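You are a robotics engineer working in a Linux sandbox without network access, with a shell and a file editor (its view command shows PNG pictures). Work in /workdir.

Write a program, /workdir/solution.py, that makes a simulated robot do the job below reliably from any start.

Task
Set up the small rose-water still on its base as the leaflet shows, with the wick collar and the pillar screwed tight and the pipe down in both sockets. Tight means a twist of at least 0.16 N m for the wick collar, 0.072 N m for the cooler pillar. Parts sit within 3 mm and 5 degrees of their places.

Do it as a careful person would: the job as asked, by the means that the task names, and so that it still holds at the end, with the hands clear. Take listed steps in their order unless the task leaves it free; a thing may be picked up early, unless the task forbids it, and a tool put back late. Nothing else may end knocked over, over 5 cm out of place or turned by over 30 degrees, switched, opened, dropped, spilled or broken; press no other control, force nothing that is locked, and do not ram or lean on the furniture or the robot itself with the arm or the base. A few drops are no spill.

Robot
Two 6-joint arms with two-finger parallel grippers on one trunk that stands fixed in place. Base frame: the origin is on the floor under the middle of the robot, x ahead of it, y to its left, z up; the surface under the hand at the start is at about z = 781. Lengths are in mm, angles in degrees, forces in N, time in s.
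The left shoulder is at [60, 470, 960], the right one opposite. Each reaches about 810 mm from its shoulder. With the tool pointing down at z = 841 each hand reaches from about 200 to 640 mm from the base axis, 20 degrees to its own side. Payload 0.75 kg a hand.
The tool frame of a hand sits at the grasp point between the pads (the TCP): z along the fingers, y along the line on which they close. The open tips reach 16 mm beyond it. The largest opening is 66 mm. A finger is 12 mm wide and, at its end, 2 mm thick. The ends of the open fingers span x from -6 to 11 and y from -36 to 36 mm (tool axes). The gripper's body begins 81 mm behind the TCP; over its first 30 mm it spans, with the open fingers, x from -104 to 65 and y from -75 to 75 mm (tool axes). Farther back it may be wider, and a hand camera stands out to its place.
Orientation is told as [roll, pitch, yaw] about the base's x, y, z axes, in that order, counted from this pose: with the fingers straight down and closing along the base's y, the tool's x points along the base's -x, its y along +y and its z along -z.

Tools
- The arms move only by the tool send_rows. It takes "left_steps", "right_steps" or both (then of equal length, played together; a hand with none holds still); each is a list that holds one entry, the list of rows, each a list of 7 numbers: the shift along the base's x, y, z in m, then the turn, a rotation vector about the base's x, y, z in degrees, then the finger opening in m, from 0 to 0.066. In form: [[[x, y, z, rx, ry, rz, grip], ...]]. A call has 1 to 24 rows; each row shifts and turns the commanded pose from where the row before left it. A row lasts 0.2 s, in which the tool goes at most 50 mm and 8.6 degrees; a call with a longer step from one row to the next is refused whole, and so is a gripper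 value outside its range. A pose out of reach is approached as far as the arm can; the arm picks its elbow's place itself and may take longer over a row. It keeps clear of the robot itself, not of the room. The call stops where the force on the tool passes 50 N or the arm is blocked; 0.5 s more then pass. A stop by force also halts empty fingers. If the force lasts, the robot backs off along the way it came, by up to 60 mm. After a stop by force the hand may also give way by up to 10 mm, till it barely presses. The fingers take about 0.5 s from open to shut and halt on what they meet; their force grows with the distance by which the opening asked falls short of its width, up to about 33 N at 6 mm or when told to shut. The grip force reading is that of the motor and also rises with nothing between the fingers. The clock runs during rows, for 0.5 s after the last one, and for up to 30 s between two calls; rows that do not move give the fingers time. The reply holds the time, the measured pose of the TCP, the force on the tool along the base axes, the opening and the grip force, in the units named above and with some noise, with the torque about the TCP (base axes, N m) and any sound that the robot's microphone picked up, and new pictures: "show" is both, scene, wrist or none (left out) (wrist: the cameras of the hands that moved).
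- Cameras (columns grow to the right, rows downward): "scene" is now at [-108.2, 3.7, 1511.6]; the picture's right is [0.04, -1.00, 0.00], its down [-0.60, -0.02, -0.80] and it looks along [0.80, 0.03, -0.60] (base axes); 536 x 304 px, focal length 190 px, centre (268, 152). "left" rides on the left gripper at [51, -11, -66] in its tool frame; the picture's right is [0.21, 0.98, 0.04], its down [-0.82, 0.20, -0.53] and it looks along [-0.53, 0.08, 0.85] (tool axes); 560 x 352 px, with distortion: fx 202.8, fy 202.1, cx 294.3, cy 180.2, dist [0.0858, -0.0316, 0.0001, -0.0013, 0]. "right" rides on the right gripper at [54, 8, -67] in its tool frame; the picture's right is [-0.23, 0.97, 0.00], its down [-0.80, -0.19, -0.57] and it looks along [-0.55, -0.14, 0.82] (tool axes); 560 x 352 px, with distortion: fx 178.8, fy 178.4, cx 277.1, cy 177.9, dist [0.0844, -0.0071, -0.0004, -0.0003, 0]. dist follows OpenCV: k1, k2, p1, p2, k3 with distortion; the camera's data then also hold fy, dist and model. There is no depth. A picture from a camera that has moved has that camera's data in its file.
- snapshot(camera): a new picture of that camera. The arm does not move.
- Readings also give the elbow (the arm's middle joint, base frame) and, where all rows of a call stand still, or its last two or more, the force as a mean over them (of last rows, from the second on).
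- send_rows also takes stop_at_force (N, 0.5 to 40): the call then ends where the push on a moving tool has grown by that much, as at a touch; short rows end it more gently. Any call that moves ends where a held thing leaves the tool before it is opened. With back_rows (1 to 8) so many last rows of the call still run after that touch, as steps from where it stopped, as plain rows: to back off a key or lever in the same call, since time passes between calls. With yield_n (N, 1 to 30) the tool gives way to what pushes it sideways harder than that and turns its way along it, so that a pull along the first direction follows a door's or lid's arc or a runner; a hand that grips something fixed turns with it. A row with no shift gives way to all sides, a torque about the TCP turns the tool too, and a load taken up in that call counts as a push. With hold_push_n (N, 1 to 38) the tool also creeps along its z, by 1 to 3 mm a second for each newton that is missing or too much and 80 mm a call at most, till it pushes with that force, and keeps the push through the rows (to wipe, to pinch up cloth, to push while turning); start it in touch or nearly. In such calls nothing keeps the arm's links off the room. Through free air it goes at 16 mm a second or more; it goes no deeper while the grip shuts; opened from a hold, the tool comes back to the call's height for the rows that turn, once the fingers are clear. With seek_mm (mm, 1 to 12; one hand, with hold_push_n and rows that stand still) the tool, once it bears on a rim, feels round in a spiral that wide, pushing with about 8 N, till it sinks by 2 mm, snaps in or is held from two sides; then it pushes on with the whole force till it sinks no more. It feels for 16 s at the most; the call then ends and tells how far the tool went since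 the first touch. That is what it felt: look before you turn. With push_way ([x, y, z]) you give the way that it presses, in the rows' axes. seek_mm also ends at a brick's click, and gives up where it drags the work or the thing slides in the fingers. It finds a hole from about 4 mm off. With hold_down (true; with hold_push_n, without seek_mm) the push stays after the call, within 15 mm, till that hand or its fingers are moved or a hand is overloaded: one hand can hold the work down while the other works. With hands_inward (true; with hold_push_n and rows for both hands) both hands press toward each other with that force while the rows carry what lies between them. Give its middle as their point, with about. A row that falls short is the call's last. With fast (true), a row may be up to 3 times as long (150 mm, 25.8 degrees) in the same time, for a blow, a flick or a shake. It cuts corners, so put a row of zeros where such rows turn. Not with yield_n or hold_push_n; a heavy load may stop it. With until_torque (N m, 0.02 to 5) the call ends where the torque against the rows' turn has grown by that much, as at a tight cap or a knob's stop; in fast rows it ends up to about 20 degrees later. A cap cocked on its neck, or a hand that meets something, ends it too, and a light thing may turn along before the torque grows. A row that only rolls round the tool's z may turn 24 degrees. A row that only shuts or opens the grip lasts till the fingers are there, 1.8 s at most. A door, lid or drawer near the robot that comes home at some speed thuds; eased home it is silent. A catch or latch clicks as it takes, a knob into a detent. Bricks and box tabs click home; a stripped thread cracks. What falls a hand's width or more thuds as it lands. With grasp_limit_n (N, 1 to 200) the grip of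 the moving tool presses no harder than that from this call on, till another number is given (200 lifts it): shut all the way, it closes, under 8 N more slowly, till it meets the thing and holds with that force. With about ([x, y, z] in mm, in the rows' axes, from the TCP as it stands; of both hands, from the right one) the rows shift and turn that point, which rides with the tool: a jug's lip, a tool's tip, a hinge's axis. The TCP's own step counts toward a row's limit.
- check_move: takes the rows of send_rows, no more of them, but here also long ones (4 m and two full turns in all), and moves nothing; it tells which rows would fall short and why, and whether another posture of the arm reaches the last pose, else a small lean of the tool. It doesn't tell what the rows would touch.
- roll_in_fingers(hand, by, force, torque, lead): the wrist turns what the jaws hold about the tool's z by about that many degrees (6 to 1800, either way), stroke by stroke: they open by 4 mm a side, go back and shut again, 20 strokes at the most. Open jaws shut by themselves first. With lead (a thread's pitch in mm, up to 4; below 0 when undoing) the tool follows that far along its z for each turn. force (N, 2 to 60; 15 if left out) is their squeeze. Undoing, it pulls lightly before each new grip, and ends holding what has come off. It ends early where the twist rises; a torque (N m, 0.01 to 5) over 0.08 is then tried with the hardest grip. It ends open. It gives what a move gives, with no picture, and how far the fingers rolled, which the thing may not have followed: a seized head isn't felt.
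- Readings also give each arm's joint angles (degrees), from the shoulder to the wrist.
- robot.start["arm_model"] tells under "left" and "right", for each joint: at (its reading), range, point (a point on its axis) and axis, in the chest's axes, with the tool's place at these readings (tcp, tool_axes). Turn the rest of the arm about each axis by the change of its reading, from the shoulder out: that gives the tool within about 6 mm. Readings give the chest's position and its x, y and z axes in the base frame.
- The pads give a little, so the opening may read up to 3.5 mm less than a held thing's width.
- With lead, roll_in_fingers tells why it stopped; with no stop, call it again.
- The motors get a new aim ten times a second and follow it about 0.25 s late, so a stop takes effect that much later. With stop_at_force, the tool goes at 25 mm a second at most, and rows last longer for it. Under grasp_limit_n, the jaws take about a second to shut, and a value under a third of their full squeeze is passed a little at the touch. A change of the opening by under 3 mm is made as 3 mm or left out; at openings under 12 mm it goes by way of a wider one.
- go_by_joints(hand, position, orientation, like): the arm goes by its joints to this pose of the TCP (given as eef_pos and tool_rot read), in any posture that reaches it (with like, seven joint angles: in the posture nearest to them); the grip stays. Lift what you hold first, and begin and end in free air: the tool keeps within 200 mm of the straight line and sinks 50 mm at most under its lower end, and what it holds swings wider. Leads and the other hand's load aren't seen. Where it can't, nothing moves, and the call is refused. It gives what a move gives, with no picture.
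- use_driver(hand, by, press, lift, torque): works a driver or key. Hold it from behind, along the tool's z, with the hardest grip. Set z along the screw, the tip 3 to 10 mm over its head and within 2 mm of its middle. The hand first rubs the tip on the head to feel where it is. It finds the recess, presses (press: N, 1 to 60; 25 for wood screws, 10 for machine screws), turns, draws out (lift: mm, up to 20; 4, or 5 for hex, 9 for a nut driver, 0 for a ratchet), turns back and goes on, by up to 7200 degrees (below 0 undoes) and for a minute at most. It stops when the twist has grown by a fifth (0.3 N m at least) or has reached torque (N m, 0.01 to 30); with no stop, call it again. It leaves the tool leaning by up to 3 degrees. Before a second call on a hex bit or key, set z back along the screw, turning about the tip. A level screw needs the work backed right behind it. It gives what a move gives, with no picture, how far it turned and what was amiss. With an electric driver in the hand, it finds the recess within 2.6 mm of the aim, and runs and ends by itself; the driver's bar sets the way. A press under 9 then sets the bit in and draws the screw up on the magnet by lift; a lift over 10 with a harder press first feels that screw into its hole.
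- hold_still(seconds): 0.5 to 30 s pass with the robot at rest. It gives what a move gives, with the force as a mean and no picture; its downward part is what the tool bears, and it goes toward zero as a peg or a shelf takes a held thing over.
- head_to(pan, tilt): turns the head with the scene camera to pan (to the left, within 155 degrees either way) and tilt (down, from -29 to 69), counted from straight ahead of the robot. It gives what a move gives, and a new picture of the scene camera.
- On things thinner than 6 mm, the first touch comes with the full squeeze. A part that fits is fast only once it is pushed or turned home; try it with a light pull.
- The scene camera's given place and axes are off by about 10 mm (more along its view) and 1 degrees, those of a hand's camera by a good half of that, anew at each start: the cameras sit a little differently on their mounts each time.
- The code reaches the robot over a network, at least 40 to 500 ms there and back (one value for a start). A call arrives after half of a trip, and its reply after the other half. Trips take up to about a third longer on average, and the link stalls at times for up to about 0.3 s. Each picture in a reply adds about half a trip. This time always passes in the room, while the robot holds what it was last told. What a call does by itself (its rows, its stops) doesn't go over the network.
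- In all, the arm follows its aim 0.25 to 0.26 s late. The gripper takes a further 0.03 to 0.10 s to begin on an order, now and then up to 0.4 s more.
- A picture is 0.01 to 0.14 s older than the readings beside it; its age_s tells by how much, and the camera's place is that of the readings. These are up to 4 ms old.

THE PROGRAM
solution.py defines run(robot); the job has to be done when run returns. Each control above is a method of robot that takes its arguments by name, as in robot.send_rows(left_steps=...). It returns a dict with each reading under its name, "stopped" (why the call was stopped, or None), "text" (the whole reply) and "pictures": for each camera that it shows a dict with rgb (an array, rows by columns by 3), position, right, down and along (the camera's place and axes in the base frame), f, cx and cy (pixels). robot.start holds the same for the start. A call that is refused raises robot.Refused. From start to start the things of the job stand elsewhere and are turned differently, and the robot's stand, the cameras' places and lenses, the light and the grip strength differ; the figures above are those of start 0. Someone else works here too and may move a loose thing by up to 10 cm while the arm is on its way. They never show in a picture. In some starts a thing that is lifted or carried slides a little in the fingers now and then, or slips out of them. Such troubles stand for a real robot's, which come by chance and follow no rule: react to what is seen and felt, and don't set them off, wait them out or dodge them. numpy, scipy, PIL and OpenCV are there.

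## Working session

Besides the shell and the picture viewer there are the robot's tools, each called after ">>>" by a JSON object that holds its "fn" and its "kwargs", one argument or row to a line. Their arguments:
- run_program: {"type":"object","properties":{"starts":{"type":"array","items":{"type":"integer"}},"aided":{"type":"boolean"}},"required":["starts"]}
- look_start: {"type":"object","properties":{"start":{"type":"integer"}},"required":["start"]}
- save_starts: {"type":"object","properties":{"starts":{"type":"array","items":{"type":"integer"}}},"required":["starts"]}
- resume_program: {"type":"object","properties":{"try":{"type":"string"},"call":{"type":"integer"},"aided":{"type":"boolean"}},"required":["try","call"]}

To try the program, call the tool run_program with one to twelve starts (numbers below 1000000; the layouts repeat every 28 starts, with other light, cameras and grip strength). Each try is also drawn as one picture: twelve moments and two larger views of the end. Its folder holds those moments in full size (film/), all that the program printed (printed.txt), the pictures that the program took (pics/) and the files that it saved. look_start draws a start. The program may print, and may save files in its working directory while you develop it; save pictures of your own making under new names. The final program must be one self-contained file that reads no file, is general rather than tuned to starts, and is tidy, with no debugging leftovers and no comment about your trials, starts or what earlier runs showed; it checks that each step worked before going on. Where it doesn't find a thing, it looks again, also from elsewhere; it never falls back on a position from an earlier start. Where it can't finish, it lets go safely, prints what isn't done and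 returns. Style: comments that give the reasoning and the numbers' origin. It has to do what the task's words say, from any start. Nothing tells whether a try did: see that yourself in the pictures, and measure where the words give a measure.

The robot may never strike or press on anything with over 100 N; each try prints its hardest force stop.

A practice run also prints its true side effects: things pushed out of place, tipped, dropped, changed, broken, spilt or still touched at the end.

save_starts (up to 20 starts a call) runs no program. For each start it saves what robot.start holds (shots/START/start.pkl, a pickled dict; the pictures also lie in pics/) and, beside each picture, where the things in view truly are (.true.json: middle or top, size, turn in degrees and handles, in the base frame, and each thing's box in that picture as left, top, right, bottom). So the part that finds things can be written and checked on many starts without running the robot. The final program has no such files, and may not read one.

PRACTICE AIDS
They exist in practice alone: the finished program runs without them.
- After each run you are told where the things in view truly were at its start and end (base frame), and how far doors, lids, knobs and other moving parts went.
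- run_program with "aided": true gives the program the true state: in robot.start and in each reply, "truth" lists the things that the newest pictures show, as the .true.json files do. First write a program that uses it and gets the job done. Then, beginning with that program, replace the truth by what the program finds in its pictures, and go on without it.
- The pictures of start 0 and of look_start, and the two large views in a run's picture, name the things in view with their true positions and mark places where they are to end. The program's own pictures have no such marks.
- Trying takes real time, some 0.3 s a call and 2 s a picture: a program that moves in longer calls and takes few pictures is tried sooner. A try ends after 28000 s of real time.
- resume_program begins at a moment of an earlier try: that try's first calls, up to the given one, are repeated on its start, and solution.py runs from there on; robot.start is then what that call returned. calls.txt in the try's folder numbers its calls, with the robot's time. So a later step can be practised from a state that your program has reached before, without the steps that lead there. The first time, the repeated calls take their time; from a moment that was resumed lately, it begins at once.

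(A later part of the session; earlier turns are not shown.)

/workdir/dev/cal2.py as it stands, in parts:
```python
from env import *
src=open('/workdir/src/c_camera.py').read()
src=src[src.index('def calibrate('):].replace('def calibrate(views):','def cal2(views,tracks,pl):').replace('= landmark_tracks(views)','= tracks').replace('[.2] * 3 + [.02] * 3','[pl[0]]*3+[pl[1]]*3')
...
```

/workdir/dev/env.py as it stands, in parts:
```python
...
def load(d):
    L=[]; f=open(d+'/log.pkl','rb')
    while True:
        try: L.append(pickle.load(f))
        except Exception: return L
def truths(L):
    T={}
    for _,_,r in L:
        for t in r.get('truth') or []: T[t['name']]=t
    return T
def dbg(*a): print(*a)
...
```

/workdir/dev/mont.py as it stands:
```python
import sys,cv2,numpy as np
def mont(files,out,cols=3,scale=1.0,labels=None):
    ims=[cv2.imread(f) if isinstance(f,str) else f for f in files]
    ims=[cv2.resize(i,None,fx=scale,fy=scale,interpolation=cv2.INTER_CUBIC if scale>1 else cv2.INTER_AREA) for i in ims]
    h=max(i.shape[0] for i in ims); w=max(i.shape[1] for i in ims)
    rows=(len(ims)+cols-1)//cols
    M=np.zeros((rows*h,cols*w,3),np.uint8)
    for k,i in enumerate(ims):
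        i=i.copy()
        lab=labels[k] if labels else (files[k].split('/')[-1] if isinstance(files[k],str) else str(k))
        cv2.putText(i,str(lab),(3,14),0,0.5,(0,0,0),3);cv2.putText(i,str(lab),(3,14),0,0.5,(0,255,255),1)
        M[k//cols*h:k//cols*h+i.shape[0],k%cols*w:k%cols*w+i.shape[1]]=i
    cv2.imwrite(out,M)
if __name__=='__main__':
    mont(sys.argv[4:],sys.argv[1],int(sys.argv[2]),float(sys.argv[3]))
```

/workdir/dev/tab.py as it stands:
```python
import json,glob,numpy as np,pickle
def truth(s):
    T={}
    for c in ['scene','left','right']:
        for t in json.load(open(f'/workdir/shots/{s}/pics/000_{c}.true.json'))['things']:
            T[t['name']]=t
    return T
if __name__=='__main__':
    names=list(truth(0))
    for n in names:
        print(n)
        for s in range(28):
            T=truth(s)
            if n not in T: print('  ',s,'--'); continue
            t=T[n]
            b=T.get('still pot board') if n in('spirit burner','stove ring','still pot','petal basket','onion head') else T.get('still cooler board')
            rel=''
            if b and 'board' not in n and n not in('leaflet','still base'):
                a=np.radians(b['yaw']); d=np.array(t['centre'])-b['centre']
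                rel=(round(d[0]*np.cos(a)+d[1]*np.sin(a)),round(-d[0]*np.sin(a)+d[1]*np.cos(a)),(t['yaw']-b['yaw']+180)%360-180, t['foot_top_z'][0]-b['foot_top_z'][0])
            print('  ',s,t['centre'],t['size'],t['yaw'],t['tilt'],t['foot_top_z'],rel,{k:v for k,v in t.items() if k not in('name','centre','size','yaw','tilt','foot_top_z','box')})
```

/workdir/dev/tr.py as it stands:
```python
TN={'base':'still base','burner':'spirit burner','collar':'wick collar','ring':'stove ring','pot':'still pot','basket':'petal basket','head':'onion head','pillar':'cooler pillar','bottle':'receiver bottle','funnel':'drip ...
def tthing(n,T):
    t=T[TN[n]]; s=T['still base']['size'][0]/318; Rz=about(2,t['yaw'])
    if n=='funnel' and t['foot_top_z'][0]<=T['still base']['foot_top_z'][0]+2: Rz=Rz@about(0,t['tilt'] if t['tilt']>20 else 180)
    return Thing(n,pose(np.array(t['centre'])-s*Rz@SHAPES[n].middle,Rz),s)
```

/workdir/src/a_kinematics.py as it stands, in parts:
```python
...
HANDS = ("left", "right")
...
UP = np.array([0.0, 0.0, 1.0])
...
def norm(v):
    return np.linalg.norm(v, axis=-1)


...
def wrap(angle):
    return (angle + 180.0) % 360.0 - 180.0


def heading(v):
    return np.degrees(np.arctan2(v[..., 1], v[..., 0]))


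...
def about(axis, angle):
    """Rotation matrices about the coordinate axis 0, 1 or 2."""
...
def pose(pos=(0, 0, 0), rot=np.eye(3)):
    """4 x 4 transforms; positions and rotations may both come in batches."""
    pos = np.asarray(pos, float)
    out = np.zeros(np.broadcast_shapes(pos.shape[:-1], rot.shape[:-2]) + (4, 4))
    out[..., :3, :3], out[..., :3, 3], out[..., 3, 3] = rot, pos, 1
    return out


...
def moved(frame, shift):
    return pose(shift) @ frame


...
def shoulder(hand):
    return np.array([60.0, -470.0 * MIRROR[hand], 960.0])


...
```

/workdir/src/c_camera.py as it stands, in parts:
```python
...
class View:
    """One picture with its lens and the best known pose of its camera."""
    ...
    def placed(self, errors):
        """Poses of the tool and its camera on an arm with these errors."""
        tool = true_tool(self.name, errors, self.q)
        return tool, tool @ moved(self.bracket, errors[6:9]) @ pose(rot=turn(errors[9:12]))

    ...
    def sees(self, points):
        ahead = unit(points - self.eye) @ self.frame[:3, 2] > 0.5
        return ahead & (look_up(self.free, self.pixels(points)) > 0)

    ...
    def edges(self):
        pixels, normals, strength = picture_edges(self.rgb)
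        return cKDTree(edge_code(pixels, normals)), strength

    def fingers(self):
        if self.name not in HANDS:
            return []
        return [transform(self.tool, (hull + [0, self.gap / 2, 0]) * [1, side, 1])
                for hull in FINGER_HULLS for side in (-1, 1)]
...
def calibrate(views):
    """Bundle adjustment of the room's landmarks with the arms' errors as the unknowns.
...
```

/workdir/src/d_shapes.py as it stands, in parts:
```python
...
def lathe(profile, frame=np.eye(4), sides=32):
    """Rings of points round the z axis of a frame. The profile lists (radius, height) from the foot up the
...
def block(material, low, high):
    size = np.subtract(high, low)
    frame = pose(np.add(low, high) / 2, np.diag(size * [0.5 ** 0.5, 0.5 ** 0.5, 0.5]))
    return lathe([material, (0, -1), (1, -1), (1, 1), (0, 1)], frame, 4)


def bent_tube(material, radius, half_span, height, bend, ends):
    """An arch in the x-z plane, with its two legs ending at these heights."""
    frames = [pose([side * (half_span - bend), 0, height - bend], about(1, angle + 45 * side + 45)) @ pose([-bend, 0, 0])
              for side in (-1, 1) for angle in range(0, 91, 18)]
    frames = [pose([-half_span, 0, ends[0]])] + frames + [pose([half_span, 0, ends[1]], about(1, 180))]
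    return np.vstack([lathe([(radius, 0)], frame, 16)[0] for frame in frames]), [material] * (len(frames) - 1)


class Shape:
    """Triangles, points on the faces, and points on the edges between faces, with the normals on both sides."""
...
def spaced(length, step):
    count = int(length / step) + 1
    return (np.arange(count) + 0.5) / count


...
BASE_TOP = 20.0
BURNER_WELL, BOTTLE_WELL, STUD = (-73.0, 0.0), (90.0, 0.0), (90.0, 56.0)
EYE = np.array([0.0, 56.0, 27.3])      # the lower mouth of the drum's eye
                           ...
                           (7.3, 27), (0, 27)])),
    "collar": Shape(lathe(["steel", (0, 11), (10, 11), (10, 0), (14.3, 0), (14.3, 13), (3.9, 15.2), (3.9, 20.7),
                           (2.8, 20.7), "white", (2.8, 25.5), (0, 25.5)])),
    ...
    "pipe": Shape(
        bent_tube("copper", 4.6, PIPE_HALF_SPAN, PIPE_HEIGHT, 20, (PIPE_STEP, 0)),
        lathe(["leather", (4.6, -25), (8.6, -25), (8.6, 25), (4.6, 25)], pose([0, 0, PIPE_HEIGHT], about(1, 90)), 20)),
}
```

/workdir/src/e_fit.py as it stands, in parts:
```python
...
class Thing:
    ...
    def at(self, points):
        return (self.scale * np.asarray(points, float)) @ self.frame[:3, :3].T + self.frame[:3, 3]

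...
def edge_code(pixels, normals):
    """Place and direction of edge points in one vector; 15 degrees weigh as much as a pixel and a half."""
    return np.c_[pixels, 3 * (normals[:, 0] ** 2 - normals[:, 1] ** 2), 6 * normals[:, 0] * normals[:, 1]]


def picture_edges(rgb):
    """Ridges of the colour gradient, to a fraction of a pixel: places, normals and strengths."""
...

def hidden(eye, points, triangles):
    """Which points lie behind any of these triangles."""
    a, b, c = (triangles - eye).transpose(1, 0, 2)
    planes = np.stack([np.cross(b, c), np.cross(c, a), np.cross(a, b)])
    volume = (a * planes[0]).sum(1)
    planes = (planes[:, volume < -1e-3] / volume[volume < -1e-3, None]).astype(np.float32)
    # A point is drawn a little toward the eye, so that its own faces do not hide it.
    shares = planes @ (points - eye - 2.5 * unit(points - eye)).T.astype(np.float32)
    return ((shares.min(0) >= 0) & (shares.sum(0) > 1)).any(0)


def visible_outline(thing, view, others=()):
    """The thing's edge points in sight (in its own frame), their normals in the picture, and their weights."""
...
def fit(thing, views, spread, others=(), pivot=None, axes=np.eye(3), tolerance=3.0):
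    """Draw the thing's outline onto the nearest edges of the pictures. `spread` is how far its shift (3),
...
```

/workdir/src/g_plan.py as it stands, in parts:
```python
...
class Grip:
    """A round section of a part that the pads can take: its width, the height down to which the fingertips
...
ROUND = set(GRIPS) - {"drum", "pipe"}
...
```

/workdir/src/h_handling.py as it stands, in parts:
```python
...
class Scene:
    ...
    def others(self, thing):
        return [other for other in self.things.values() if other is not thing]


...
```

```bash
cd /workdir; cat src/f_room.py src/g_plan.py src/h_handling.py; cat dev/xl.py dev/x5.py dev/rec.py dev/tr.py dev/env.py dev/pics.py dev/build.py
```

```text
# ======================================================================================
# Room for the arms
# ======================================================================================

def ball_row(first, last, count):
    return np.linspace(first, last, count)


# The hand as balls (x, y, z, radius) in its tool frame: the fingers' rail, the small camera, the large
# one with its mount, and the wrist motor; then one finger by its edges, with y counted from its pad.
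HAND_BALLS = np.vstack([ball_row((x, -62, -90, 20), (x, 62, -90, 20), 6) for x in (-20, 10)]
                       + [ball_row((52, 0, -80, 21), (35, 0, -105, 25), 2),
                          ball_row((-90, 0, -119, 37), (-50, 0, -125, 30), 2),
                          ball_row((0, 0, -125, 42), (0, 0, -200, 45), 3)])
FINGER_BALLS = np.vstack([ball_row((2.5 + 2.5 * side, 1, 15, 1), (2 + 24 * side, y, -56, 5), 11)
                          for side in (-1, 1) for y in (10, 27)])
JOINT_LIMITS = np.array([[-70, -60, 20, -165, 15, -170], [110, 67, 165, 165, 122, 170]])


def within_limits(q):
    return ((q > JOINT_LIMITS[0]) & (q < JOINT_LIMITS[1])).all(-1)


def tool_balls(gap):
    return np.vstack([HAND_BALLS] + [(FINGER_BALLS + [0, gap / 2, 0, 0]) * [1, side, 1, 1] for side in (-1, 1)])


def arm_balls(arm, q, balls):
    """Centres and radii of the forearm's balls and of these balls that ride on the tool."""
    elbow, wrist, _ = forward(arm.hand, q + arm.errors[:6])
    forearm = np.stack(np.linspace(elbow, wrist, 7), -2)
    return (np.concatenate([forearm, transform(true_tool(arm.hand, arm.errors, q), balls[:, :3])], -2),
            np.r_[np.full(7, 42.0), balls[:, 3]])


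def ball_gap(first, second):
    """The least distance between two sets of balls; either may come in batches."""
    a, b = first[0].astype(np.float32), second[0].astype(np.float32)
    squares = (a * a).sum(-1)[..., None] + (b * b).sum(-1)[..., None, :] - 2 * a @ np.swapaxes(b, -1, -2)
    return (np.sqrt(np.maximum(squares, 0)) - (first[1][:, None] + second[1]).astype(np.float32)).min((-1, -2))


def load_balls(thing, hold):
    points = transform(hold, thing.scale * thing.shape.skin)
    points = points[np.unique(np.rint(points / 14), axis=0, return_index=True)[1]]
    return np.c_[points, np.full(len(points), 3.0)]


BOARD = 22.0       # the boards' tops above the table
PARKED = np.array([0.0, -22, 100, 0, 85, 0])


class Room:
    """What an arm has to keep clear of: the table with its boards, the things, the clutter, the other arm."""

    def __init__(self, scene, arm, leave_out=(), other_at=None):
        self.arm, self.table = arm, scene.table
        things = [thing for thing in scene.things.values() if thing is not arm.load and thing not in leave_out]
        self.tree = cKDTree(np.vstack([scene.clutter] + [thing.at(thing.shape.skin) for thing in things]),
                            balanced_tree=False, compact_nodes=False)
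        self.other = arm_balls(arm.other, arm.other.q if other_at is None else other_at, tool_balls(arm.other.gap))

    def clearance(self, q, balls, enough=25.0):
        centres, radii = arm_balls(self.arm, q, balls)
        # Only fingers and their load come lower than the boards, and only where a thing lies on the bare table.
        gaps = centres[..., 2] - radii - self.table - np.where(radii > 10, BOARD, 0)
        for group in (radii <= 10, radii > 10):
            near = self.tree.query(centres[..., group, :], distance_upper_bound=radii[group].max() + enough)[0]
            gaps[..., group] = np.minimum(gaps[..., group], near - radii[group])
        return np.minimum(np.minimum(gaps.min(-1), ball_gap((centres, radii), self.other)), enough)

    def route(self, goal):
        """Stations of a free way to a posture: straight if possible, else lifted and drawn in at either end."""
        arm = self.arm
        balls = np.vstack([tool_balls(max(arm.gap, arm.opening))] + ([load_balls(arm.load, arm.hold)] if arm.load else []))
        ends = true_tool(arm.hand, arm.errors, np.array([arm.wanted, goal]))

        def retreats(q, tool):
            inward = unit((shoulder(arm.hand) - tool[:3, 3]) * [1, 1, 0])
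            lifted = [arm.joints_for(moved(tool, up * UP + back * inward))
                      for up, back in ((50, 0), (40, 60), (110, 20), (80, 140), (170, 70), (250, 100))]
            return [q] + [q for q in lifted if within_limits(q)] + [np.r_[q[0], PARKED[1:]]]

        def spare(a, b):
            # The margin grows to 25 mm away from the ends, where the arm is fast and strays most.
            way = np.linspace(a, b, int(np.abs((b - a) * [1, 1, 1, .4, .4, .3]).max() / 1.5) + 2)
            far = norm(true_tool(arm.hand, arm.errors, way)[:, None, :3, 3] - ends[:, :3, 3]).min(1)
            return (self.clearance(way, balls) - np.clip(0.3 * far - 3, -3, 25))[1:-1].min(initial=0)

        outs, ins = retreats(arm.wanted, ends[0]), retreats(goal, ends[1])
        outs, ins = [(q, spare(arm.wanted, q)) for q in outs], [(q, spare(q, goal)) for q in ins]
        ways = sorted(((np.array([arm.wanted, a, b, goal]), min(x, y)) for a, x in outs for b, y in ins),
                      key=lambda way: np.abs(np.diff(way[0], axis=0)).max(1).sum())
        best, most = None, -8.0
        for way, room in ways:
            if room > most and (room := min(room, spare(way[1], way[2]))) > most:
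                best, most = way[1:], room
        if best is None:
            raise Failure(f"the {arm.hand} arm has no free way")
        return best
# ======================================================================================
# Planning grips
# ======================================================================================

class Grip:
    """A round section of a part that the pads can take: its width, the height down to which the fingertips
    may go, and how far they pass its axis. The frame's z is the section's axis."""

    def __init__(self, width, low, beyond=8.0, frame=np.eye(4), aside=0.0, tilts=(0, 70), cost=0.0):
        self.width, self.low, self.beyond, self.frame, self.aside, self.cost = width, low, beyond, frame, aside, cost
        self.tilts = np.arange(tilts[0], tilts[1] + 1, 5.0)

    def tool(self, scale, bearing, tilt):
        """The tool's pose in the part's frame. With a tilt over 0 its camera is on the lower side."""
        lean = np.radians(tilt)
        height = scale * self.low + self.beyond * np.cos(lean) + 3.5 * np.abs(np.sin(lean))    # a tip is 7 mm wide
        if self.tilts[-1] > 90:
            height = scale * self.low + 0 * lean
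        return (pose(scale * self.frame[:3, 3], self.frame[:3, :3] @ about(2, bearing))
                @ pose(np.multiply.outer(height, UP) + [0, scale * self.aside, 0], about(1, -tilt) @ TOOL_DOWN)
                @ pose(self.beyond * UP - PAD))


UPSIDE_DOWN = pose(rot=about(0, 180))
GRIPS = {
    "burner": [Grip(50, 15, 7, tilts=(0, 55))],
    "collar": [Grip(28.6, 2.5, 7, tilts=(0, 55))],
    "ring": [Grip(4, 51, 10, aside=side * 46.8) for side in (-1, 1)],
    "pot": [Grip(56, 69.5, 9)],
    "basket": [Grip(11.2, 48.5, 7)],
    "head": [Grip(21.4, 65.5, 9)],
    "pillar": [Grip(16.6, 100, 10), Grip(16.6, 45, 10, cost=3)],
    "bottle": [Grip(40, 28, 10, tilts=(0, 60)), Grip(21, 61, 8, cost=4)],
    "funnel": [Grip(41.4, 30, 8), Grip(11.8, -13, 8, UPSIDE_DOWN)],
    "drum": [Grip(21.4, 73, 9), Grip(56, 48, 12, cost=2)],
    "pipe": [Grip(17.2, along, 9, pose([0, 0, PIPE_HEIGHT], about(1, 90)), tilts=(40, 140), cost=abs(along) / 4)
             for along in (3, -17, 19)],
}
ROUND = set(GRIPS) - {"drum", "pipe"}


def strain(q):
    """How awkward a posture is: a stretched elbow, a straight or twisted wrist and joints near their ends count."""
    over = np.maximum(np.stack([45 - q[..., 2], 35 - q[..., 4], q[..., 4] - 105, q[..., 1] - 55,
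                                (np.abs(q[..., 3]) - 25) / 4, (np.abs(q[..., 5]) - 60) / 8], -1), 0)
    return np.where(within_limits(q), (over ** 2).sum(-1) / 60, np.inf)


class Choices:
    """All ways to hold one thing, as flat arrays."""

    def __init__(self, thing):
        self.thing, self.grips = thing, GRIPS[thing.name]
        table = np.array([(k, sign * tilt, bearing) for k, grip in enumerate(self.grips) for sign in (1, -1)
                          for tilt in grip.tilts for bearing in range(0, 360, 10)])
        self.kind, self.tilt, self.bearing = table[:, 0].astype(int), table[:, 1], table[:, 2]
        self.tools = np.vstack([grip.tool(thing.scale, self.bearing[self.kind == k], self.tilt[self.kind == k])
                                for k, grip in enumerate(self.grips)])

    def width(self, index):
        return self.grips[self.kind[index]].width * self.thing.scale

    def costs(self, room, frame, lift, slack):
        """The cost of each hold on the thing at `frame`, if it has to go straight up by `lift` from there and
        the fingers open by `slack`."""
        arm, tools = room.arm, frame @ self.tools
        q = arm.joints_for(np.stack([tools, moved(tools, lift * UP), stand_off(tools)]))
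        costs = strain(q[:2]).mean(0) + np.where(within_limits(q[2]), 0, np.inf) + (self.tilt / 25) ** 2 / 2 * (
            self.thing.name != "pipe")
        # The camera sees what is under the thing only from the lower side of a leaning hand.
        costs += 8 * np.maximum(tools[:, 2, 0], 0)
        for k, grip in enumerate(self.grips):
            open_to = np.nonzero(np.isfinite(costs) & (self.kind == k))[0]
            if len(open_to):
                balls = tool_balls(min(grip.width * self.thing.scale + slack, FULL_OPENING))
                body, tips = (room.clearance(q[::2, open_to], part, 15).min(0)
                              for part in (balls[balls[:, 2] < -10], balls[balls[:, 2] >= -10]))
                costs[open_to] += grip.cost + np.where((body > 3) & (tips > 0.5), (15 - body) ** 2 / 12, np.inf)
                costs[open_to] += np.maximum(5 - tips, 0)
        return costs


def stand_off(tool, distance=55.0):
    return moved(tool, distance * unit(UP - 2 * tool[..., :3, 2]))
# ======================================================================================
# Handling the parts
# ======================================================================================

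class Scene:
    def __init__(self):
        self.things, self.table, self.clutter = {}, None, np.zeros((0, 3))

    def others(self, thing):
        return [other for other in self.things.values() if other is not thing]


class Handler:
    def __init__(self, rig, scene):
        self.rig, self.scene = rig, scene

    def travel(self, arm, goal):
        q = arm.joints_for(goal) if goal.ndim == 2 else goal
        path = arm.sweep(Room(self.scene, arm).route(q), 0.7 if arm.load else 0.9)
        arm.trim *= 0.3
        if not arm.follow(path, rest=1):
            raise Failure(f"the {arm.hand} arm was stopped on its way")

    def refit(self, thing, view, spread=(2, 2, 1)):
        before = thing.frame
        r = fit(thing, [view], [*spread, 0, 0, 0 if thing.name in ROUND else 2, 0], self.scene.others(thing))
        dbg("   refit", thing.name, np.round(r, 2), difference(thing.frame, before))
        return r

    def refit_load(self, arm, view):
        thing, before = arm.load, arm.load.frame
        pinch = transform(inverse(arm.hold), (PAD - 8 * UP)[None])[0] / thing.scale
        r = fit(thing, [view], [1.5, 0.4, 1.5, 1, 2.5, 1, 0], self.scene.others(thing), pinch, view.tool[:3, :3], 4)
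        hold = inverse(view.tool) @ thing.frame
        dbg("   inhand", thing.name, np.round(r, 2), difference(hold, arm.hold))
        arm.hold = hold
        return r

    def pick(self, arm, thing, grasp, width, lift=35):
        arm.opening = min(width + 16, FULL_OPENING)
        self.travel(arm, stand_off(thing.frame @ grasp))
        self.refit(thing, self.rig.snapshot(arm.hand))
        arm.glide(stand_off(thing.frame @ grasp, 25))
        self.refit(thing, self.rig.snapshot(arm.hand), (1, 1, 0.7))
        goal = thing.frame @ grasp
        for distance in (18, 5, 0):
            arm.glide(stand_off(goal, distance), 5)
            dbg("   approach", distance, difference(arm.tool, stand_off(goal, distance)))
        arm.grip(0)
        hold = inverse(arm.tool) @ thing.frame
        hold[1, 3] -= (hold @ grasp)[1, 3]
        arm.load, arm.hold = thing, hold
        dbg("   grip", arm.gap, width, arm.reading("grip_force"), difference(arm.tool, goal))
        arm.glide(moved(arm.tool, lift * UP), 5, free=False)
        self.refit_load(arm, self.rig.snapshot(arm.hand))

    def lower(self, arm, seat, depth):
        thing = arm.load

        def tool_at(height):
            return moved(seat, height * UP) @ inverse(arm.hold)

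        def off():
            return thing.frame[:3, 3] - seat[:3, 3]

        for height in (7, 5, 3.5, 2.5, 2, 2, 2):
            arm.glide(tool_at(depth + height), 3)
            dbg("   above", height, off() - depth * UP, angle_between(thing.frame[:3, 2], UP).round(1))
            if height < 3 and norm(off()[:2]) < 0.5:
                break
        for _ in range(20):
            before = off()[2]
            arm.glide(tool_at(before - (4 if before > depth - 4 or before < 10 else 8)), 2, free=False)
            dbg("   down", off(), arm.reading("contact_force"))
            if before - off()[2] < 0.7:
                break
        return off()[2]

    def release(self, arm, width):
        arm.glide(arm.tool, free=False)
        arm.load = None
        arm.grip(width + 12)
        arm.glide(stand_off(arm.tool), 8, free=False)
exec(open('/workdir/dev/tr.py').read())
SEAT={'burner':('base',[*BURNER_WELL,10],11),'collar':('burner',[0,0,26.5],10),'ring':('base',[*BURNER_WELL,20],5),'pot':('ring',[0,0,60.7],7.6),'basket':('pot',[0,0,38],46.6),'head':('pot',[0,0,75],9.6),'pillar':('base',[*STUD,20],13),'bottle':('base',[*BOTTLE_WELL,10],11),'funnel':('bottle',[0,0,58.9],15.6),'drum':('base',[*BOTTLE_WELL,123.7],31),'pipe':('base',[8.5,0,193.5],17)}
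def extra(r): return {k:v for k,v in r.items() if not k.startswith(('left_','right_','chest','head','right joints','left joints')) and k not in('text','pictures','truth') and v is not None}
def boot(robot):
    rig=Rig(robot); sc=Scene(); H=Handler(rig,sc)
    if robot.start['time_s']>1:
        import glob
        for f in sorted(glob.glob('/workdir/runs/*/st_*.pkl'))[::-1]:
            S=pickle.load(open(f,'rb'))
            if abs(S['t']-robot.start['time_s'])<8 and all(norm(np.array(S['p'][h])-robot.start[h+'_eef_pos'])<1.5 for h in HANDS): break
        else: raise Exception('no state')
        dbg('resumed',f); sc.table=S['table']; sc.things={n:Thing(n,*v) for n,v in S['things'].items()}
        for h,a in rig.arms.items(): a.__dict__.update(S[h]); a.load=sc.things.get(a.load)
        robot.truth={**S['truth'],**robot.truth}; pickle.dump(({h:a.errors for h,a in rig.arms.items()},[]),open('cal.pkl','wb'))
        return H
    views=survey(rig); errs,cnt=calibrate(views)
    pickle.dump((errs,[v.frame for v in views]),open('cal.pkl','wb'))
    for h,a in rig.arms.items(): a.errors=errs[h]; a.anchor(PARKED)
    sc.things={n:tthing(n,robot.truth) for n in TN}
    for t in sc.things.values(): fit(t,views[:-1],[4,4,4,0,0,0 if t.name in ROUND else 2,0],sc.others(t))
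    sc.table=sc.things['base'].frame[2,3]
    return H
def save(H,tag):
    rig,sc=H.rig,H.scene; robot=rig.robot
    S=dict(t=rig.reply['time_s'],p={h:rig.reply[h+'_eef_pos'] for h in HANDS},table=sc.table,things={n:(t.frame,t.scale) for n,t in sc.things.items()},truth=robot.truth)
    for h,a in rig.arms.items(): S[h]={k:(v.name if k=='load' and v else v) for k,v in a.__dict__.items() if k!='rig'}
    pickle.dump(S,open(f'st_{robot.n:04d}.pkl','wb')); dbg('== state',tag,'call',robot.n,'t',S['t'])
def tr(H,*names,cam='scene'):
    if cam: H.rig.call('snapshot',camera=cam)
    for n in names:
        t=H.rig.robot.truth[TN[n]]; dbg('  TRUE',n,t['centre'],'yaw',t['yaw'],'tilt',t['tilt'],'foot',t['foot_top_z'][0],'est-true',(H.scene.things[n].middle-t['centre']).round(1))
def direct(H,n,hands=HANDS):
    sc=H.scene; p,at,depth=SEAT[n]; t=sc.things[n]; C=Choices(t); best=None
    seat=pose(sc.things[p].at(at),sc.things['base'].frame[:3,:3])
    for h in hands:
        a=H.rig.arms[h]; room=Room(sc,a,[t],PARKED); P=C.costs(room,t.frame,30,16); Q=C.costs(room,seat,depth+15,12); j=np.arange(len(Q))
        if n in ROUND: j=np.repeat(Q.reshape(-1,36).argmin(1)+np.arange(0,len(Q),36),36)
        i=(P+Q[j]).argmin()
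        if best is None or P[i]+Q[j[i]]<best[0]: best=(P[i]+Q[j[i]],a,i,j[i])
    c,a,i,j=best; dbg(n,a.hand,'tilt',C.tilt[i],'cost',c)
    if abs(a.other.q-PARKED).max()>5: H.travel(a.other,PARKED)
    H.pick(a,t,C.tools[i],C.width(i)); tr(H,n,cam=None)
    rot=seat[:3,:3]@about(2,C.bearing[j]-C.bearing[i]); S=lambda:pose(sc.things[p].at(at),rot)
    H.travel(a,moved(S(),(depth+45)*UP)@inverse(a.hold)); v=H.rig.snapshot(a.hand); H.refit(sc.things[p],v); H.refit_load(a,v)
    a.glide(moved(S(),(depth+12)*UP)@inverse(a.hold)); v=H.rig.snapshot(a.hand); H.refit(sc.things[p],v,(.7,.7,.5)); tr(H,n,p,cam=None)
    return a,t,S(),depth*t.scale,C.width(i)
def step(H,n):
    a,t,seat,depth,w=direct(H,n); H.lower(a,seat,depth); tr(H,n,cam=a.hand); H.release(a,w); v=H.rig.snapshot(a.hand); H.refit(t,v); tr(H,n,'base',cam=None); save(H,n)
def run(robot):
    robot=Rec(robot); H=boot(robot); save(H,'boot'); step(H,'burner')
    a,t,seat,depth,w=direct(H,'collar'); H.lower(a,seat,depth); tr(H,'collar','burner',cam=a.hand); save(H,'collar on')
# ---- dev only: recorder
import pickle, time, sys, os
np.set_printoptions(linewidth=200, suppress=True, precision=2)
class Rec:
    def __init__(s, robot):
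        s.r = robot; s.start = robot.start; s.Refused = robot.Refused
        s.f = open('log.pkl', 'wb'); s.n = 0; s.put('start', {}, robot.start)
        s.truth = {}; s.see(robot.start)
    def see(s, r):
        for t in r.get('truth') or []: s.truth[t['name']] = t
    def put(s, name, a, r):
        pickle.dump((name, a, r), s.f); s.f.flush()
    def __getattr__(s, name):
        def f(**a):
            r = getattr(s.r, name)(**a); s.n += 1; s.put(name, a, r); s.see(r); return r
        return f
_dbg = open('dbg.txt', 'w')
def dbg(*a): print(*a, file=_dbg, flush=True)
TN={'base':'still base','burner':'spirit burner','collar':'wick collar','ring':'stove ring','pot':'still pot','basket':'petal basket','head':'onion head','pillar':'cooler pillar','bottle':'receiver bottle','funnel':'drip funnel','drum':'cooler drum','pipe':'swan neck pipe'}
def tthing(n,T):
    t=T[TN[n]]; s=T['still base']['size'][0]/318; Rz=about(2,t['yaw'])
    if n=='funnel' and t['foot_top_z'][0]<=T['still base']['foot_top_z'][0]+2: Rz=Rz@about(0,t['tilt'] if t['tilt']>20 else 180)
    return Thing(n,pose(np.array(t['centre'])-s*Rz@SHAPES[n].middle,Rz),s)
import sys,glob,pickle,time,json,os
sys.path.insert(0,'/workdir/dev')
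for _f in sorted(glob.glob('/workdir/src/*.py')): exec(compile(open(_f).read(),_f,'exec'))
from mont import mont
np.set_printoptions(linewidth=200,suppress=True,precision=2)
def load(d):
    L=[]; f=open(d+'/log.pkl','rb')
    while True:
        try: L.append(pickle.load(f))
        except Exception: return L
def truths(L):
    T={}
    for _,_,r in L:
        for t in r.get('truth') or []: T[t['name']]=t
    return T
def dbg(*a): print(*a)
def mkview(n,r,errs,state=None):
    if state is not None: r=dict(state,pictures=r['pictures'])
    v=View(n,r)
    if n in HANDS: v.tool,v.frame=v.placed(errs[n])
    return v
def plane(v,o,ex,ey,xr,yr,z=4,grid=10):
    X,Y=np.meshgrid(np.arange(xr[0],xr[1],1/z),np.arange(yr[1],yr[0],-1/z))
    im=cv2.remap(v.rgb[...,::-1],v.pixels(o+X[...,None]*ex+Y[...,None]*ey).astype(np.float32),None,cv2.INTER_CUBIC)
    if grid:
        for x in range(int(np.ceil(xr[0]/grid))*grid,int(xr[1]),grid):
            for y in range(int(np.ceil(yr[0]/grid))*grid,int(yr[1]),grid):
                c=(int((x-xr[0])*z),int((yr[1]-y)*z)); cv2.drawMarker(im,c,(255,255,0) if x and y else (0,0,255),0,9 if x%50==0 and y%50==0 else 3)
    return im
exec(open('/workdir/dev/tr.py').read())
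def overlay(v,ts,half,z,others=(),c=None):
    ts=ts if isinstance(ts,list) else [ts]
    c=ts[0].middle if c is None else c; d=unit(c-v.eye); ex=unit(np.cross(d,UP)); ey=np.cross(ex,d); im=plane(v,c,ex,ey,(-half,half),(-half,half),z,0)
    for k,t in enumerate(ts):
        p=t.at(visible_outline(t,v,[o for o in [*ts,*others] if o is not t])[0])-v.eye; p=p[p@d>1]; p=p*(norm(c-v.eye)/(p@d))[:,None]
        for x,y in zip(p@ex,p@ey): cv2.circle(im,(int((x+half)*z*4),int((half-y)*z*4)),3,[(255,255,0),(0,255,0),(255,0,255)][k%3],-1,cv2.LINE_AA,2)
    return im
from env import *
ims=[];lab=[]
for a in sys.argv[2:]:
    r0,k=a.split(':'); r=sorted(glob.glob(f'/workdir/runs/{r0.replace("s","*_start")}'))[-1]; L=load(r)
    for p in k.split(','):
        if p[0]=='f':
            i=cv2.imread(glob.glob(f'{r}/film/{int(p[1:]):02d}_*.png')[0]); ims.append(cv2.resize(i,None,fx=352/i.shape[0],fy=352/i.shape[0])); lab.append(r0+':'+p)
        else:
            lo,hi=map(int,(p.split('-')*2)[:2])
            for i in range(lo,min(hi+1,len(L))):
                for n,pc in L[i][2].get('pictures',{}).items():
                    im=np.asarray(pc['rgb'],np.uint8)[...,::-1]; ims.append(np.ascontiguousarray(im if n=='scene' else im[::-1,::-1])); lab.append(f'{r0}:{i}{n[0]}')
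if sys.argv[1]=='c': mont([i[130:330,170:390] for i in ims],'/workdir/dev/m1.png',min(4,len(ims)),1.8,lab)
else: mont(ims,'/workdir/dev/m1.png',min(3,len(ims)),float(sys.argv[1]),lab)
import sys,glob
parts=[open(f).read().rstrip('\n') for f in sorted(glob.glob('/workdir/src/*.py'))]
for f in sys.argv[1:]: parts.append(open(f'/workdir/dev/{f}.py').read().rstrip('\n'))
src='\n\n\n'.join(parts)+'\n'; compile(src,'solution.py','exec')
open('/workdir/solution.py','w').write(src)
```

View /workdir/start0/pics/000_scene.png

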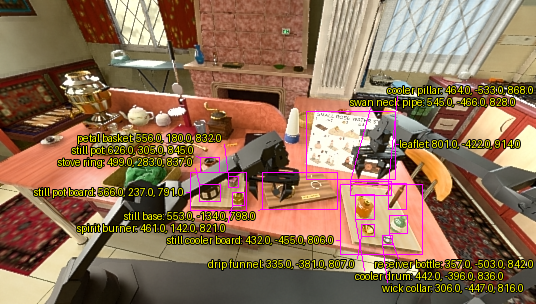

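```bash
cd /workdir; python3 - <<'E'
s=open('src/d_shapes.py').read()
a=s.index('BURNER_WELL, BOTTLE_WELL, STUD'); b=s.index('    "collar": Shape')
s=s[:a]+'''BURNER_WELL, BOTTLE_WELL, STUD = (-72.3, 0.0), (91.3, 0.0), (91.3, 56.2)
EYE = np.array([0.0, 56.2, 27.3])      # the lower mouth of the drum's eye
PIPE_HALF_SPAN, PIPE_HEIGHT, PIPE_STEP = 81.8, 74.0, 26.0
SHAPES = {
    "base": Shape(
        block("walnut", (-159, -81.5, 4), (159, 81.5, BASE_TOP)),
        block("label", (-2, -70, BASE_TOP), (80, -52.4, BASE_TOP + 0.4)),
        lathe(["brass", (54.1, 0), (54.1, 8.2), (52, 8.2), (50.1, 5), (50.1, 0)], pose([*BURNER_WELL, BASE_TOP])),
        lathe(["white", (29.1, 0.7), (26.3, 0.7)], pose([*BURNER_WELL, BASE_TOP])),
        lathe(["white", (24.3, 0.7), (21.3, 0.7)], pose([*BOTTLE_WELL, BASE_TOP])),
        lathe(["brass", (2.7, 0), (2.7, 12.6), (0, 12.6)], pose([*STUD, BASE_TOP]), 12)),
    "burner": Shape(lathe(["brass", (0, 0), (25, 0), (25, 22.2), (22.8, 24.8), (9.9, 25.7), (9.9, 35), (7.5, 35),
                           (7.5, 27), (0, 27)])),
'''+s[b:]
s=s.replace('bent_tube("copper", 4.6, PIPE_HALF_SPAN, PIPE_HEIGHT, 20,','bent_tube("copper", 4.7, PIPE_HALF_SPAN, PIPE_HEIGHT, 22,').replace('(4.6, -25), (8.6, -25), (8.6, 25), (4.6, 25)]','(4.7, -24.3), (8.7, -24.3), (8.7, 24.3), (4.7, 24.3)]')
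open('src/d_shapes.py','w').write(s)
s=open('src/c_camera.py').read()
s=s.replace('''        return cKDTree(edge_code(pixels, normals)), strength
''','''        return cKDTree(edge_code(pixels, normals)), strength

    @cached_property
    def evidence(self):
        return edge_evidence(self.rgb)
''')
open('src/c_camera.py','w').write(s)
s=open('src/e_fit.py').read()
s=s.replace('''def hidden(eye''','''DIRECTIONS = 12


def direction_bin(normals):
    return np.rint(heading(normals) * DIRECTIONS / 180).astype(int) % DIRECTIONS


def edge_evidence(rgb):
    """For each direction and pixel, how much nearer an edge of that direction is than chance has it there."""
    pixels, normals, strength = picture_edges(rgb)
    columns, rows = np.clip(np.rint(pixels), 0, np.array(rgb.shape[1::-1]) - 1).astype(int).T
    evidence = np.zeros((DIRECTIONS,) + rgb.shape[:2], np.float32)
    for k, layer in enumerate(evidence):
        off = wrap(2 * (heading(normals) - k * 180 / DIRECTIONS)) / 2
        layer[rows, columns] = np.minimum(strength / 10, 1) * np.exp(-(off / 20) ** 4)
        layer[:] = cv2.GaussianBlur(cv2.dilate(layer, np.ones((3, 3))), None, 0.6)
        layer -= cv2.blur(layer, (21, 21))
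    return evidence.astype(np.float16)


def hidden(eye''')
s+='''

def evidence_at(thing, views, shifts, others=(), count=120):
    """For each shift of the thing, the evidence for its outline, summed over the views, and the outline's length."""
    total, length = np.zeros(len(shifts)), np.zeros(len(shifts))
    for view in views:
        if not view.sees(thing.middle + shifts[::7]).any():
            continue
        local, across, weight = visible_outline(thing, view, others)
        if len(local) < 10:
            continue
        some = np.searchsorted(np.cumsum(weight), spaced(count - 1, 1) * weight.sum())
        pixels = view.pixels((thing.at(local[some]) + shifts[:, None]).astype(np.float32))
        columns, rows = np.moveaxis(np.clip(pixels + 0.5, 0, np.array(view.free.shape[::-1]) - 1).astype(int), -1, 0)
        free = view.free[rows, columns]
        total += (view.evidence[direction_bin(across[some]), rows, columns] * free).mean(1, np.float32) * weight.sum()
        length += free.mean(1) * weight.sum()
    return total, length


def square(reach, step):
    line = np.arange(-reach, reach + step / 2, step)
    return np.stack(np.meshgrid(line, line, [0.0]), -1).reshape(-1, 3)
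'''
open('src/e_fit.py','w').write(s)
s=open('src/g_plan.py').read()
s=s.replace('Grip(50, 15, 7, tilts=(0, 55))','Grip(50, 10.5, 7, tilts=(0, 55))')
open('src/g_plan.py','w').write(s)
s=open('dev/xl.py').read()
s=s.replace("[*BURNER_WELL,10],11)","[*BURNER_WELL,12],9)").replace("[0,0,26.5],10)","[0,0,25.7],9.3)").replace("[*BURNER_WELL,20],5)","[*BURNER_WELL,20],8.2)").replace("[*BOTTLE_WELL,10],11)","[*BOTTLE_WELL,12],9)")
s=s.replace("""    for t in sc.things.values(): fit(t,views[:-1],[4,4,4,0,0,0 if t.name in ROUND else 2,0],sc.others(t))
""","""    for t in sc.things.values():
        g=np.vstack([square(14,2)+z*UP for z in (-6,-3,0,3,6)]); e,l=evidence_at(t,views[:-1],g,count=60); t.frame=moved(t.frame,g[e.argmax()])
        dbg(t.name,g[e.argmax()],np.round(fit(t,views[:-1],[2,2,2,0,0,0 if t.name in ROUND else 2,0],sc.others(t)),2))
""")
open('dev/xl.py','w').write(s)
E
cat >> dev/env.py <<'E'
def survey_of(d):
    """calibrated survey views of a run (cached), with its truth"""
    d=sorted(glob.glob(f'/workdir/runs/{d.replace("s","*_start")}'))[-1]; L=load(d); T=truths(L[:13]); views=[]
    for name,a,r in L[1:13]: views+=[View(n,r) for n in r['pictures']]
    if os.path.exists(d+'/cal.pkl'):
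        errs,fr=pickle.load(open(d+'/cal.pkl','rb'))
        for v,f in zip(views,fr):
            v.frame=f
            if v.name in HANDS: v.tool=v.placed(errs[v.name])[0]
    else:
        errs,_=calibrate(views); pickle.dump((errs,[v.frame for v in views]),open(d+'/cal.pkl','wb'))
    return views,errs,T
E
cd dev; ls ../runs; python3 - <<'E'
from env import *
L=load('/workdir/runs/012_start0'); print([(i,n,list(r['pictures'])) for i,(n,a,r) in enumerate(L[:16])])
views,errs,T=survey_of('012s0'); print(len(views))
things={n:tthing(n,T) for n in TN}
for t in things.values():
    t0=time.time()
    g=np.vstack([square(14,2)+z*UP for z in (-6,-3,0,3,6)]); e,l=evidence_at(t,views[:-1],g,count=60); i=e.argmax(); t.frame=moved(t.frame,g[i]); t1=time.time()
    far=norm(g-g[i])>9
    print(t.name,g[i],(e/l)[i].round(2),(e/l)[far].max().round(2),np.round(fit(t,views[:-1],[2,2,2,0,0,0 if t.name in ROUND else 2,0],[o for o in things.values() if o is not t]),2),round(t1-t0,2),round(time.time()-t1,2),(t.middle-T[TN[t.name]]['centre']))
E
```

```text
002_start1
004_start0
005_start1
005_start13
005_start3
005_start8
006_start0
006_start1
006_start7
007_start0
007_start1
007_start2
007_start3
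007_start4
007_start7
008_start7
009_start27
009_start7
010_start7
011_start7
012_start0
012_start7
[(0, 'start', ['scene', 'right', 'left']), (1, 'send_rows', ['right', 'left']), (2, 'send_rows', ['right', 'left']), (3, 'send_rows', ['right', 'left']), (4, 'send_rows', ['right', 'left']), (5, 'send_rows', ['right', 'left']), (6, 'send_rows', ['right', 'left']), (7, 'send_rows', ['right', 'left']), (8, 'send_rows', ['right', 'left']), (9, 'send_rows', ['right', 'left']), (10, 'send_rows', ['right', 'left']), (11, 'send_rows', ['right', 'left']), (12, 'head_to', ['scene']), (13, 'go_by_joints', []), (14, 'go_by_joints', []), (15, 'send_rows', [])]
23
base [-6. -2.  3.] 0.41 0.3 [    0.82 20259.76] 1.26 1.07 [-5.66 -1.67  2.77]
burner [-6. -2.  3.] 0.43 0.25 [   0.62 3540.05] 0.57 0.11 [-4.98 -1.21  2.98]
collar [-8. -2.  3.] 0.49 0.22 [  0.67 869.13] 0.03 0.09 [-8.72 -1.27  2.06]
ring [-4. -2.  3.] 0.5 0.3 [   0.76 6033.06] 0.14 0.16 [-3.74 -1.66  3.55]
pot [-4. -2.  3.] 0.4 0.25 [   0.7  5239.07] 0.07 0.19 [-3.34 -2.08  3.39]
basket [-4. -2.  3.] 0.41 0.23 [   0.62 3153.23] 0.05 0.14 [-4.65 -1.73  2.44]
head [-4. -2.  3.] 0.37 0.25 [   0.56 3246.04] 0.07 0.16 [-4.73 -2.46  3.67]
pillar [-8. -2.  3.] 0.43 0.29 [   0.67 2255.8 ] 0.04 0.12 [-8.88 -1.52  2.9 ]
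bottle [-8. -2.  3.] 0.43 0.18 [   0.72 1899.29] 0.03 0.1 [-8.75 -0.92  2.66]
funnel [-8. -2.  3.] 0.59 0.4 [   0.86 2172.08] 0.04 0.09 [-8.25 -1.11  2.67]
drum [-8. -2.  3.] 0.47 0.28 [   0.66 5540.23] 0.06 0.2 [-8.2  -2.07  2.44]
pipe [-8. -2.  3.] 0.4 0.28 [   0.71 3176.05] 0.05 0.14 [-8.13 -2.03  2.44]
```

```bash
cd /workdir
python3 dev/build.py rec xl x5; cd dev; python3 - <<'E'
from env import *
from tab import truth
for s in range(28):
    T=truth(s); b=T['still base']; 
    if s==0: print(b)
    c=np.array(b['centre']); R=about(2,b['yaw'])
    w=c+R@[-72,0,0]; st=c+R@[91,56,0]
    print(s,*[int(norm((p-shoulder(h))[:2])) for p in (w,st) for h in HANDS], '|',*[int(norm((np.array(T[n]['centre'])-shoulder(h))[:2])) for n in ('wick collar','cooler pillar') for h in HANDS])
E
```

```text
{'name': 'still base', 'centre': [553.0, -134.0, 798.0], 'size': [327.0, 168.0, 34.0], 'yaw': -75.0, 'tilt': 0, 'foot_top_z': [781.0, 815.0], 'box': [304, 63, 538, 224]}
0 714 624 885 628 | 949 247 1081 408
1 608 663 779 649 | 918 402 1034 507
2 586 770 756 769 | 351 856 489 916
3 573 774 701 665 | 813 397 947 515
4 643 614 807 560 | 494 879 356 901
5 612 766 745 670 | 886 394 992 547
6 675 731 806 638 | 878 414 1000 498
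7 607 690 770 641 | 860 325 1002 460
8 564 710 712 615 | 818 359 940 460
9 640 742 809 735 | 948 431 1063 591
10 549 833 644 696 | 759 436 897 543
11 549 654 721 643 | 838 306 952 430
12 673 715 835 684 | 854 328 1011 419
13 570 830 713 758 | 761 448 914 538
14 525 781 683 719 | 757 438 889 507
15 621 704 783 657 | 844 372 997 466
16 615 746 763 673 | 527 1050 358 973Traceback (most recent call last):
  File "<stdin>", line 8, in <module>
KeyError: 'wick collar'
```

>>> {"fn": "run_program", "kwargs": {
  "starts": [0,7],
  "aided": true
}}

```text
start 0: the program ran to its end; ended at 123 s after 68 calls; force stops 0; side effects: rs wick is still touched; picture: runs/013_start0/film.png
truly, at the start (base frame, mm): still base middle [553.0, -134.0, 798.0], turned -75.0 degrees; spirit burner middle [461.0, 142.0, 821.0], turned -94.0 degrees; stove ring middle [499.0, 283.0, 837.0], turned 21.0 degrees; still pot middle [626.0, 305.0, 845.0], turned -37.0 degrees; petal basket middle [556.0, 180.0, 832.0], turned -39.0 degrees; onion head middle [650.0, 176.0, 843.0], turned 152.0 degrees; receiver bottle middle [357.0, -503.0, 842.0], turned -156.0 degrees; drip funnel middle [335.0, -381.0, 807.0], turned -140.0 degrees; cooler drum middle [442.0, -396.0, 836.0], turned -96.0 degrees; swan neck pipe middle [545.0, -466.0, 828.0], turned -96.0 degrees; wick collar middle [306.0, -447.0, 816.0], turned 9.0 degrees; cooler pillar middle [464.0, -533.0, 868.0], turned 101.0 degrees; still cooler board middle [432.0, -455.0, 806.0], turned -96.0 degrees; still pot board middle [566.0, 237.0, 791.0], turned -89.0 degrees; leaflet middle [801.0, -422.0, 914.0], turned -103.0 degrees
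truly, at the end (base frame, mm): still base middle [553.0, -134.0, 798.0], turned -75.0 degrees; spirit burner middle [535.0, -62.0, 812.0], turned 176.0 degrees; stove ring middle [499.0, 283.0, 837.0], turned 21.0 degrees; still pot middle [626.0, 305.0, 845.0], turned -37.0 degrees; petal basket middle [556.0, 180.0, 832.0], turned -39.0 degrees; onion head middle [650.0, 176.0, 843.0], turned 152.0 degrees; receiver bottle middle [357.0, -503.0, 842.0], turned -156.0 degrees; drip funnel middle [334.0, -381.0, 807.0], turned -140.0 degrees; cooler drum middle [442.0, -396.0, 836.0], turned -95.0 degrees; wick collar middle [535.0, -62.0, 841.0], turned 93.0 degrees; still pot board middle [566.0, 237.0, 791.0], turned -89.0 degrees; kitchen scale tare button middle [858.0, 37.0, 800.0], slid to -0.0 (shut 0.0, open 2.0); small green t-shirt middle [560.0, 615.0, 816.0], its own corners (two of the hem, then the upper outer ends) [[533.0, 571.0, 789.0], [548.0, 635.0, 788.0], [552.0, 703.0, 788.0], [588.0, 545.0, 788.0]], the middle of its top edge [582.0, 668.0, 809.0], 20% lying open; still cooler board middle [432.0, -455.0, 806.0], turned -95.0 degrees; small wicker basket middle [554.0, 615.0, 819.0], turned -98.0 degrees; kitchen scale middle [940.0, 97.0, 790.0], turned -86.0 degrees
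truly, parts that move: kitchen scale tare button slides from 0 (shut) to 2 (open) mm: -0 at the start, -0 to -0 on the way, -0 at the end

start 7: the program ran to its end; ended at 124 s after 66 calls; force stops 0; side effects: rs wick is still touched; picture: runs/013_start7/film.png
truly, at the start (base frame, mm): still base middle [515.0, -14.0, 795.0], turned -83.0 degrees; spirit burner middle [385.0, 233.0, 818.0], turned -12.0 degrees; stove ring middle [434.0, 374.0, 835.0], turned 147.0 degrees; still pot middle [553.0, 399.0, 843.0], turned 126.0 degrees; petal basket middle [464.0, 267.0, 830.0], turned -61.0 degrees; onion head middle [598.0, 248.0, 841.0], turned -161.0 degrees; receiver bottle middle [392.0, -406.0, 838.0], turned 159.0 degrees; drip funnel middle [378.0, -283.0, 804.0], turned 130.0 degrees; cooler drum middle [485.0, -289.0, 832.0], turned -93.0 degrees; swan neck pipe middle [592.0, -349.0, 824.0], turned -91.0 degrees; wick collar middle [357.0, -338.0, 813.0], turned 42.0 degrees; cooler pillar middle [518.0, -422.0, 864.0], turned -9.0 degrees; still cooler board middle [480.0, -348.0, 802.0], turned -91.0 degrees
truly, at the end (base frame, mm): still base middle [515.0, -13.0, 795.0], turned -83.0 degrees; spirit burner middle [507.0, 60.0, 808.0], turned -45.0 degrees; stove ring middle [434.0, 374.0, 835.0], turned 147.0 degrees; still pot middle [553.0, 399.0, 843.0], turned 126.0 degrees; petal basket middle [464.0, 267.0, 830.0], turned -61.0 degrees; onion head middle [598.0, 248.0, 841.0], turned -161.0 degrees; receiver bottle middle [392.0, -406.0, 838.0], turned 159.0 degrees; drip funnel middle [378.0, -283.0, 804.0], turned 130.0 degrees; cooler drum middle [485.0, -289.0, 832.0], turned -93.0 degrees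; swan neck pipe middle [592.0, -349.0, 824.0], turned -91.0 degrees; wick collar middle [507.0, 60.0, 837.0], turned 108.0 degrees; cooler pillar middle [518.0, -422.0, 864.0], turned -9.0 degrees; still pot board middle [494.0, 334.0, 789.0], turned -88.0 degrees; sugar loaf middle [908.0, 42.0, 892.0], turned 100.0 degrees; small green t-shirt middle [369.0, 719.0, 813.0], its own corners (two of the hem, then the upper outer ends) [[352.0, 670.0, 785.0], [353.0, 736.0, 785.0], [343.0, 803.0, 785.0], [410.0, 656.0, 785.0]], the middle of its top edge [380.0, 775.0, 806.0], 20% lying open; still cooler board middle [480.0, -348.0, 802.0], turned -91.0 degrees
```

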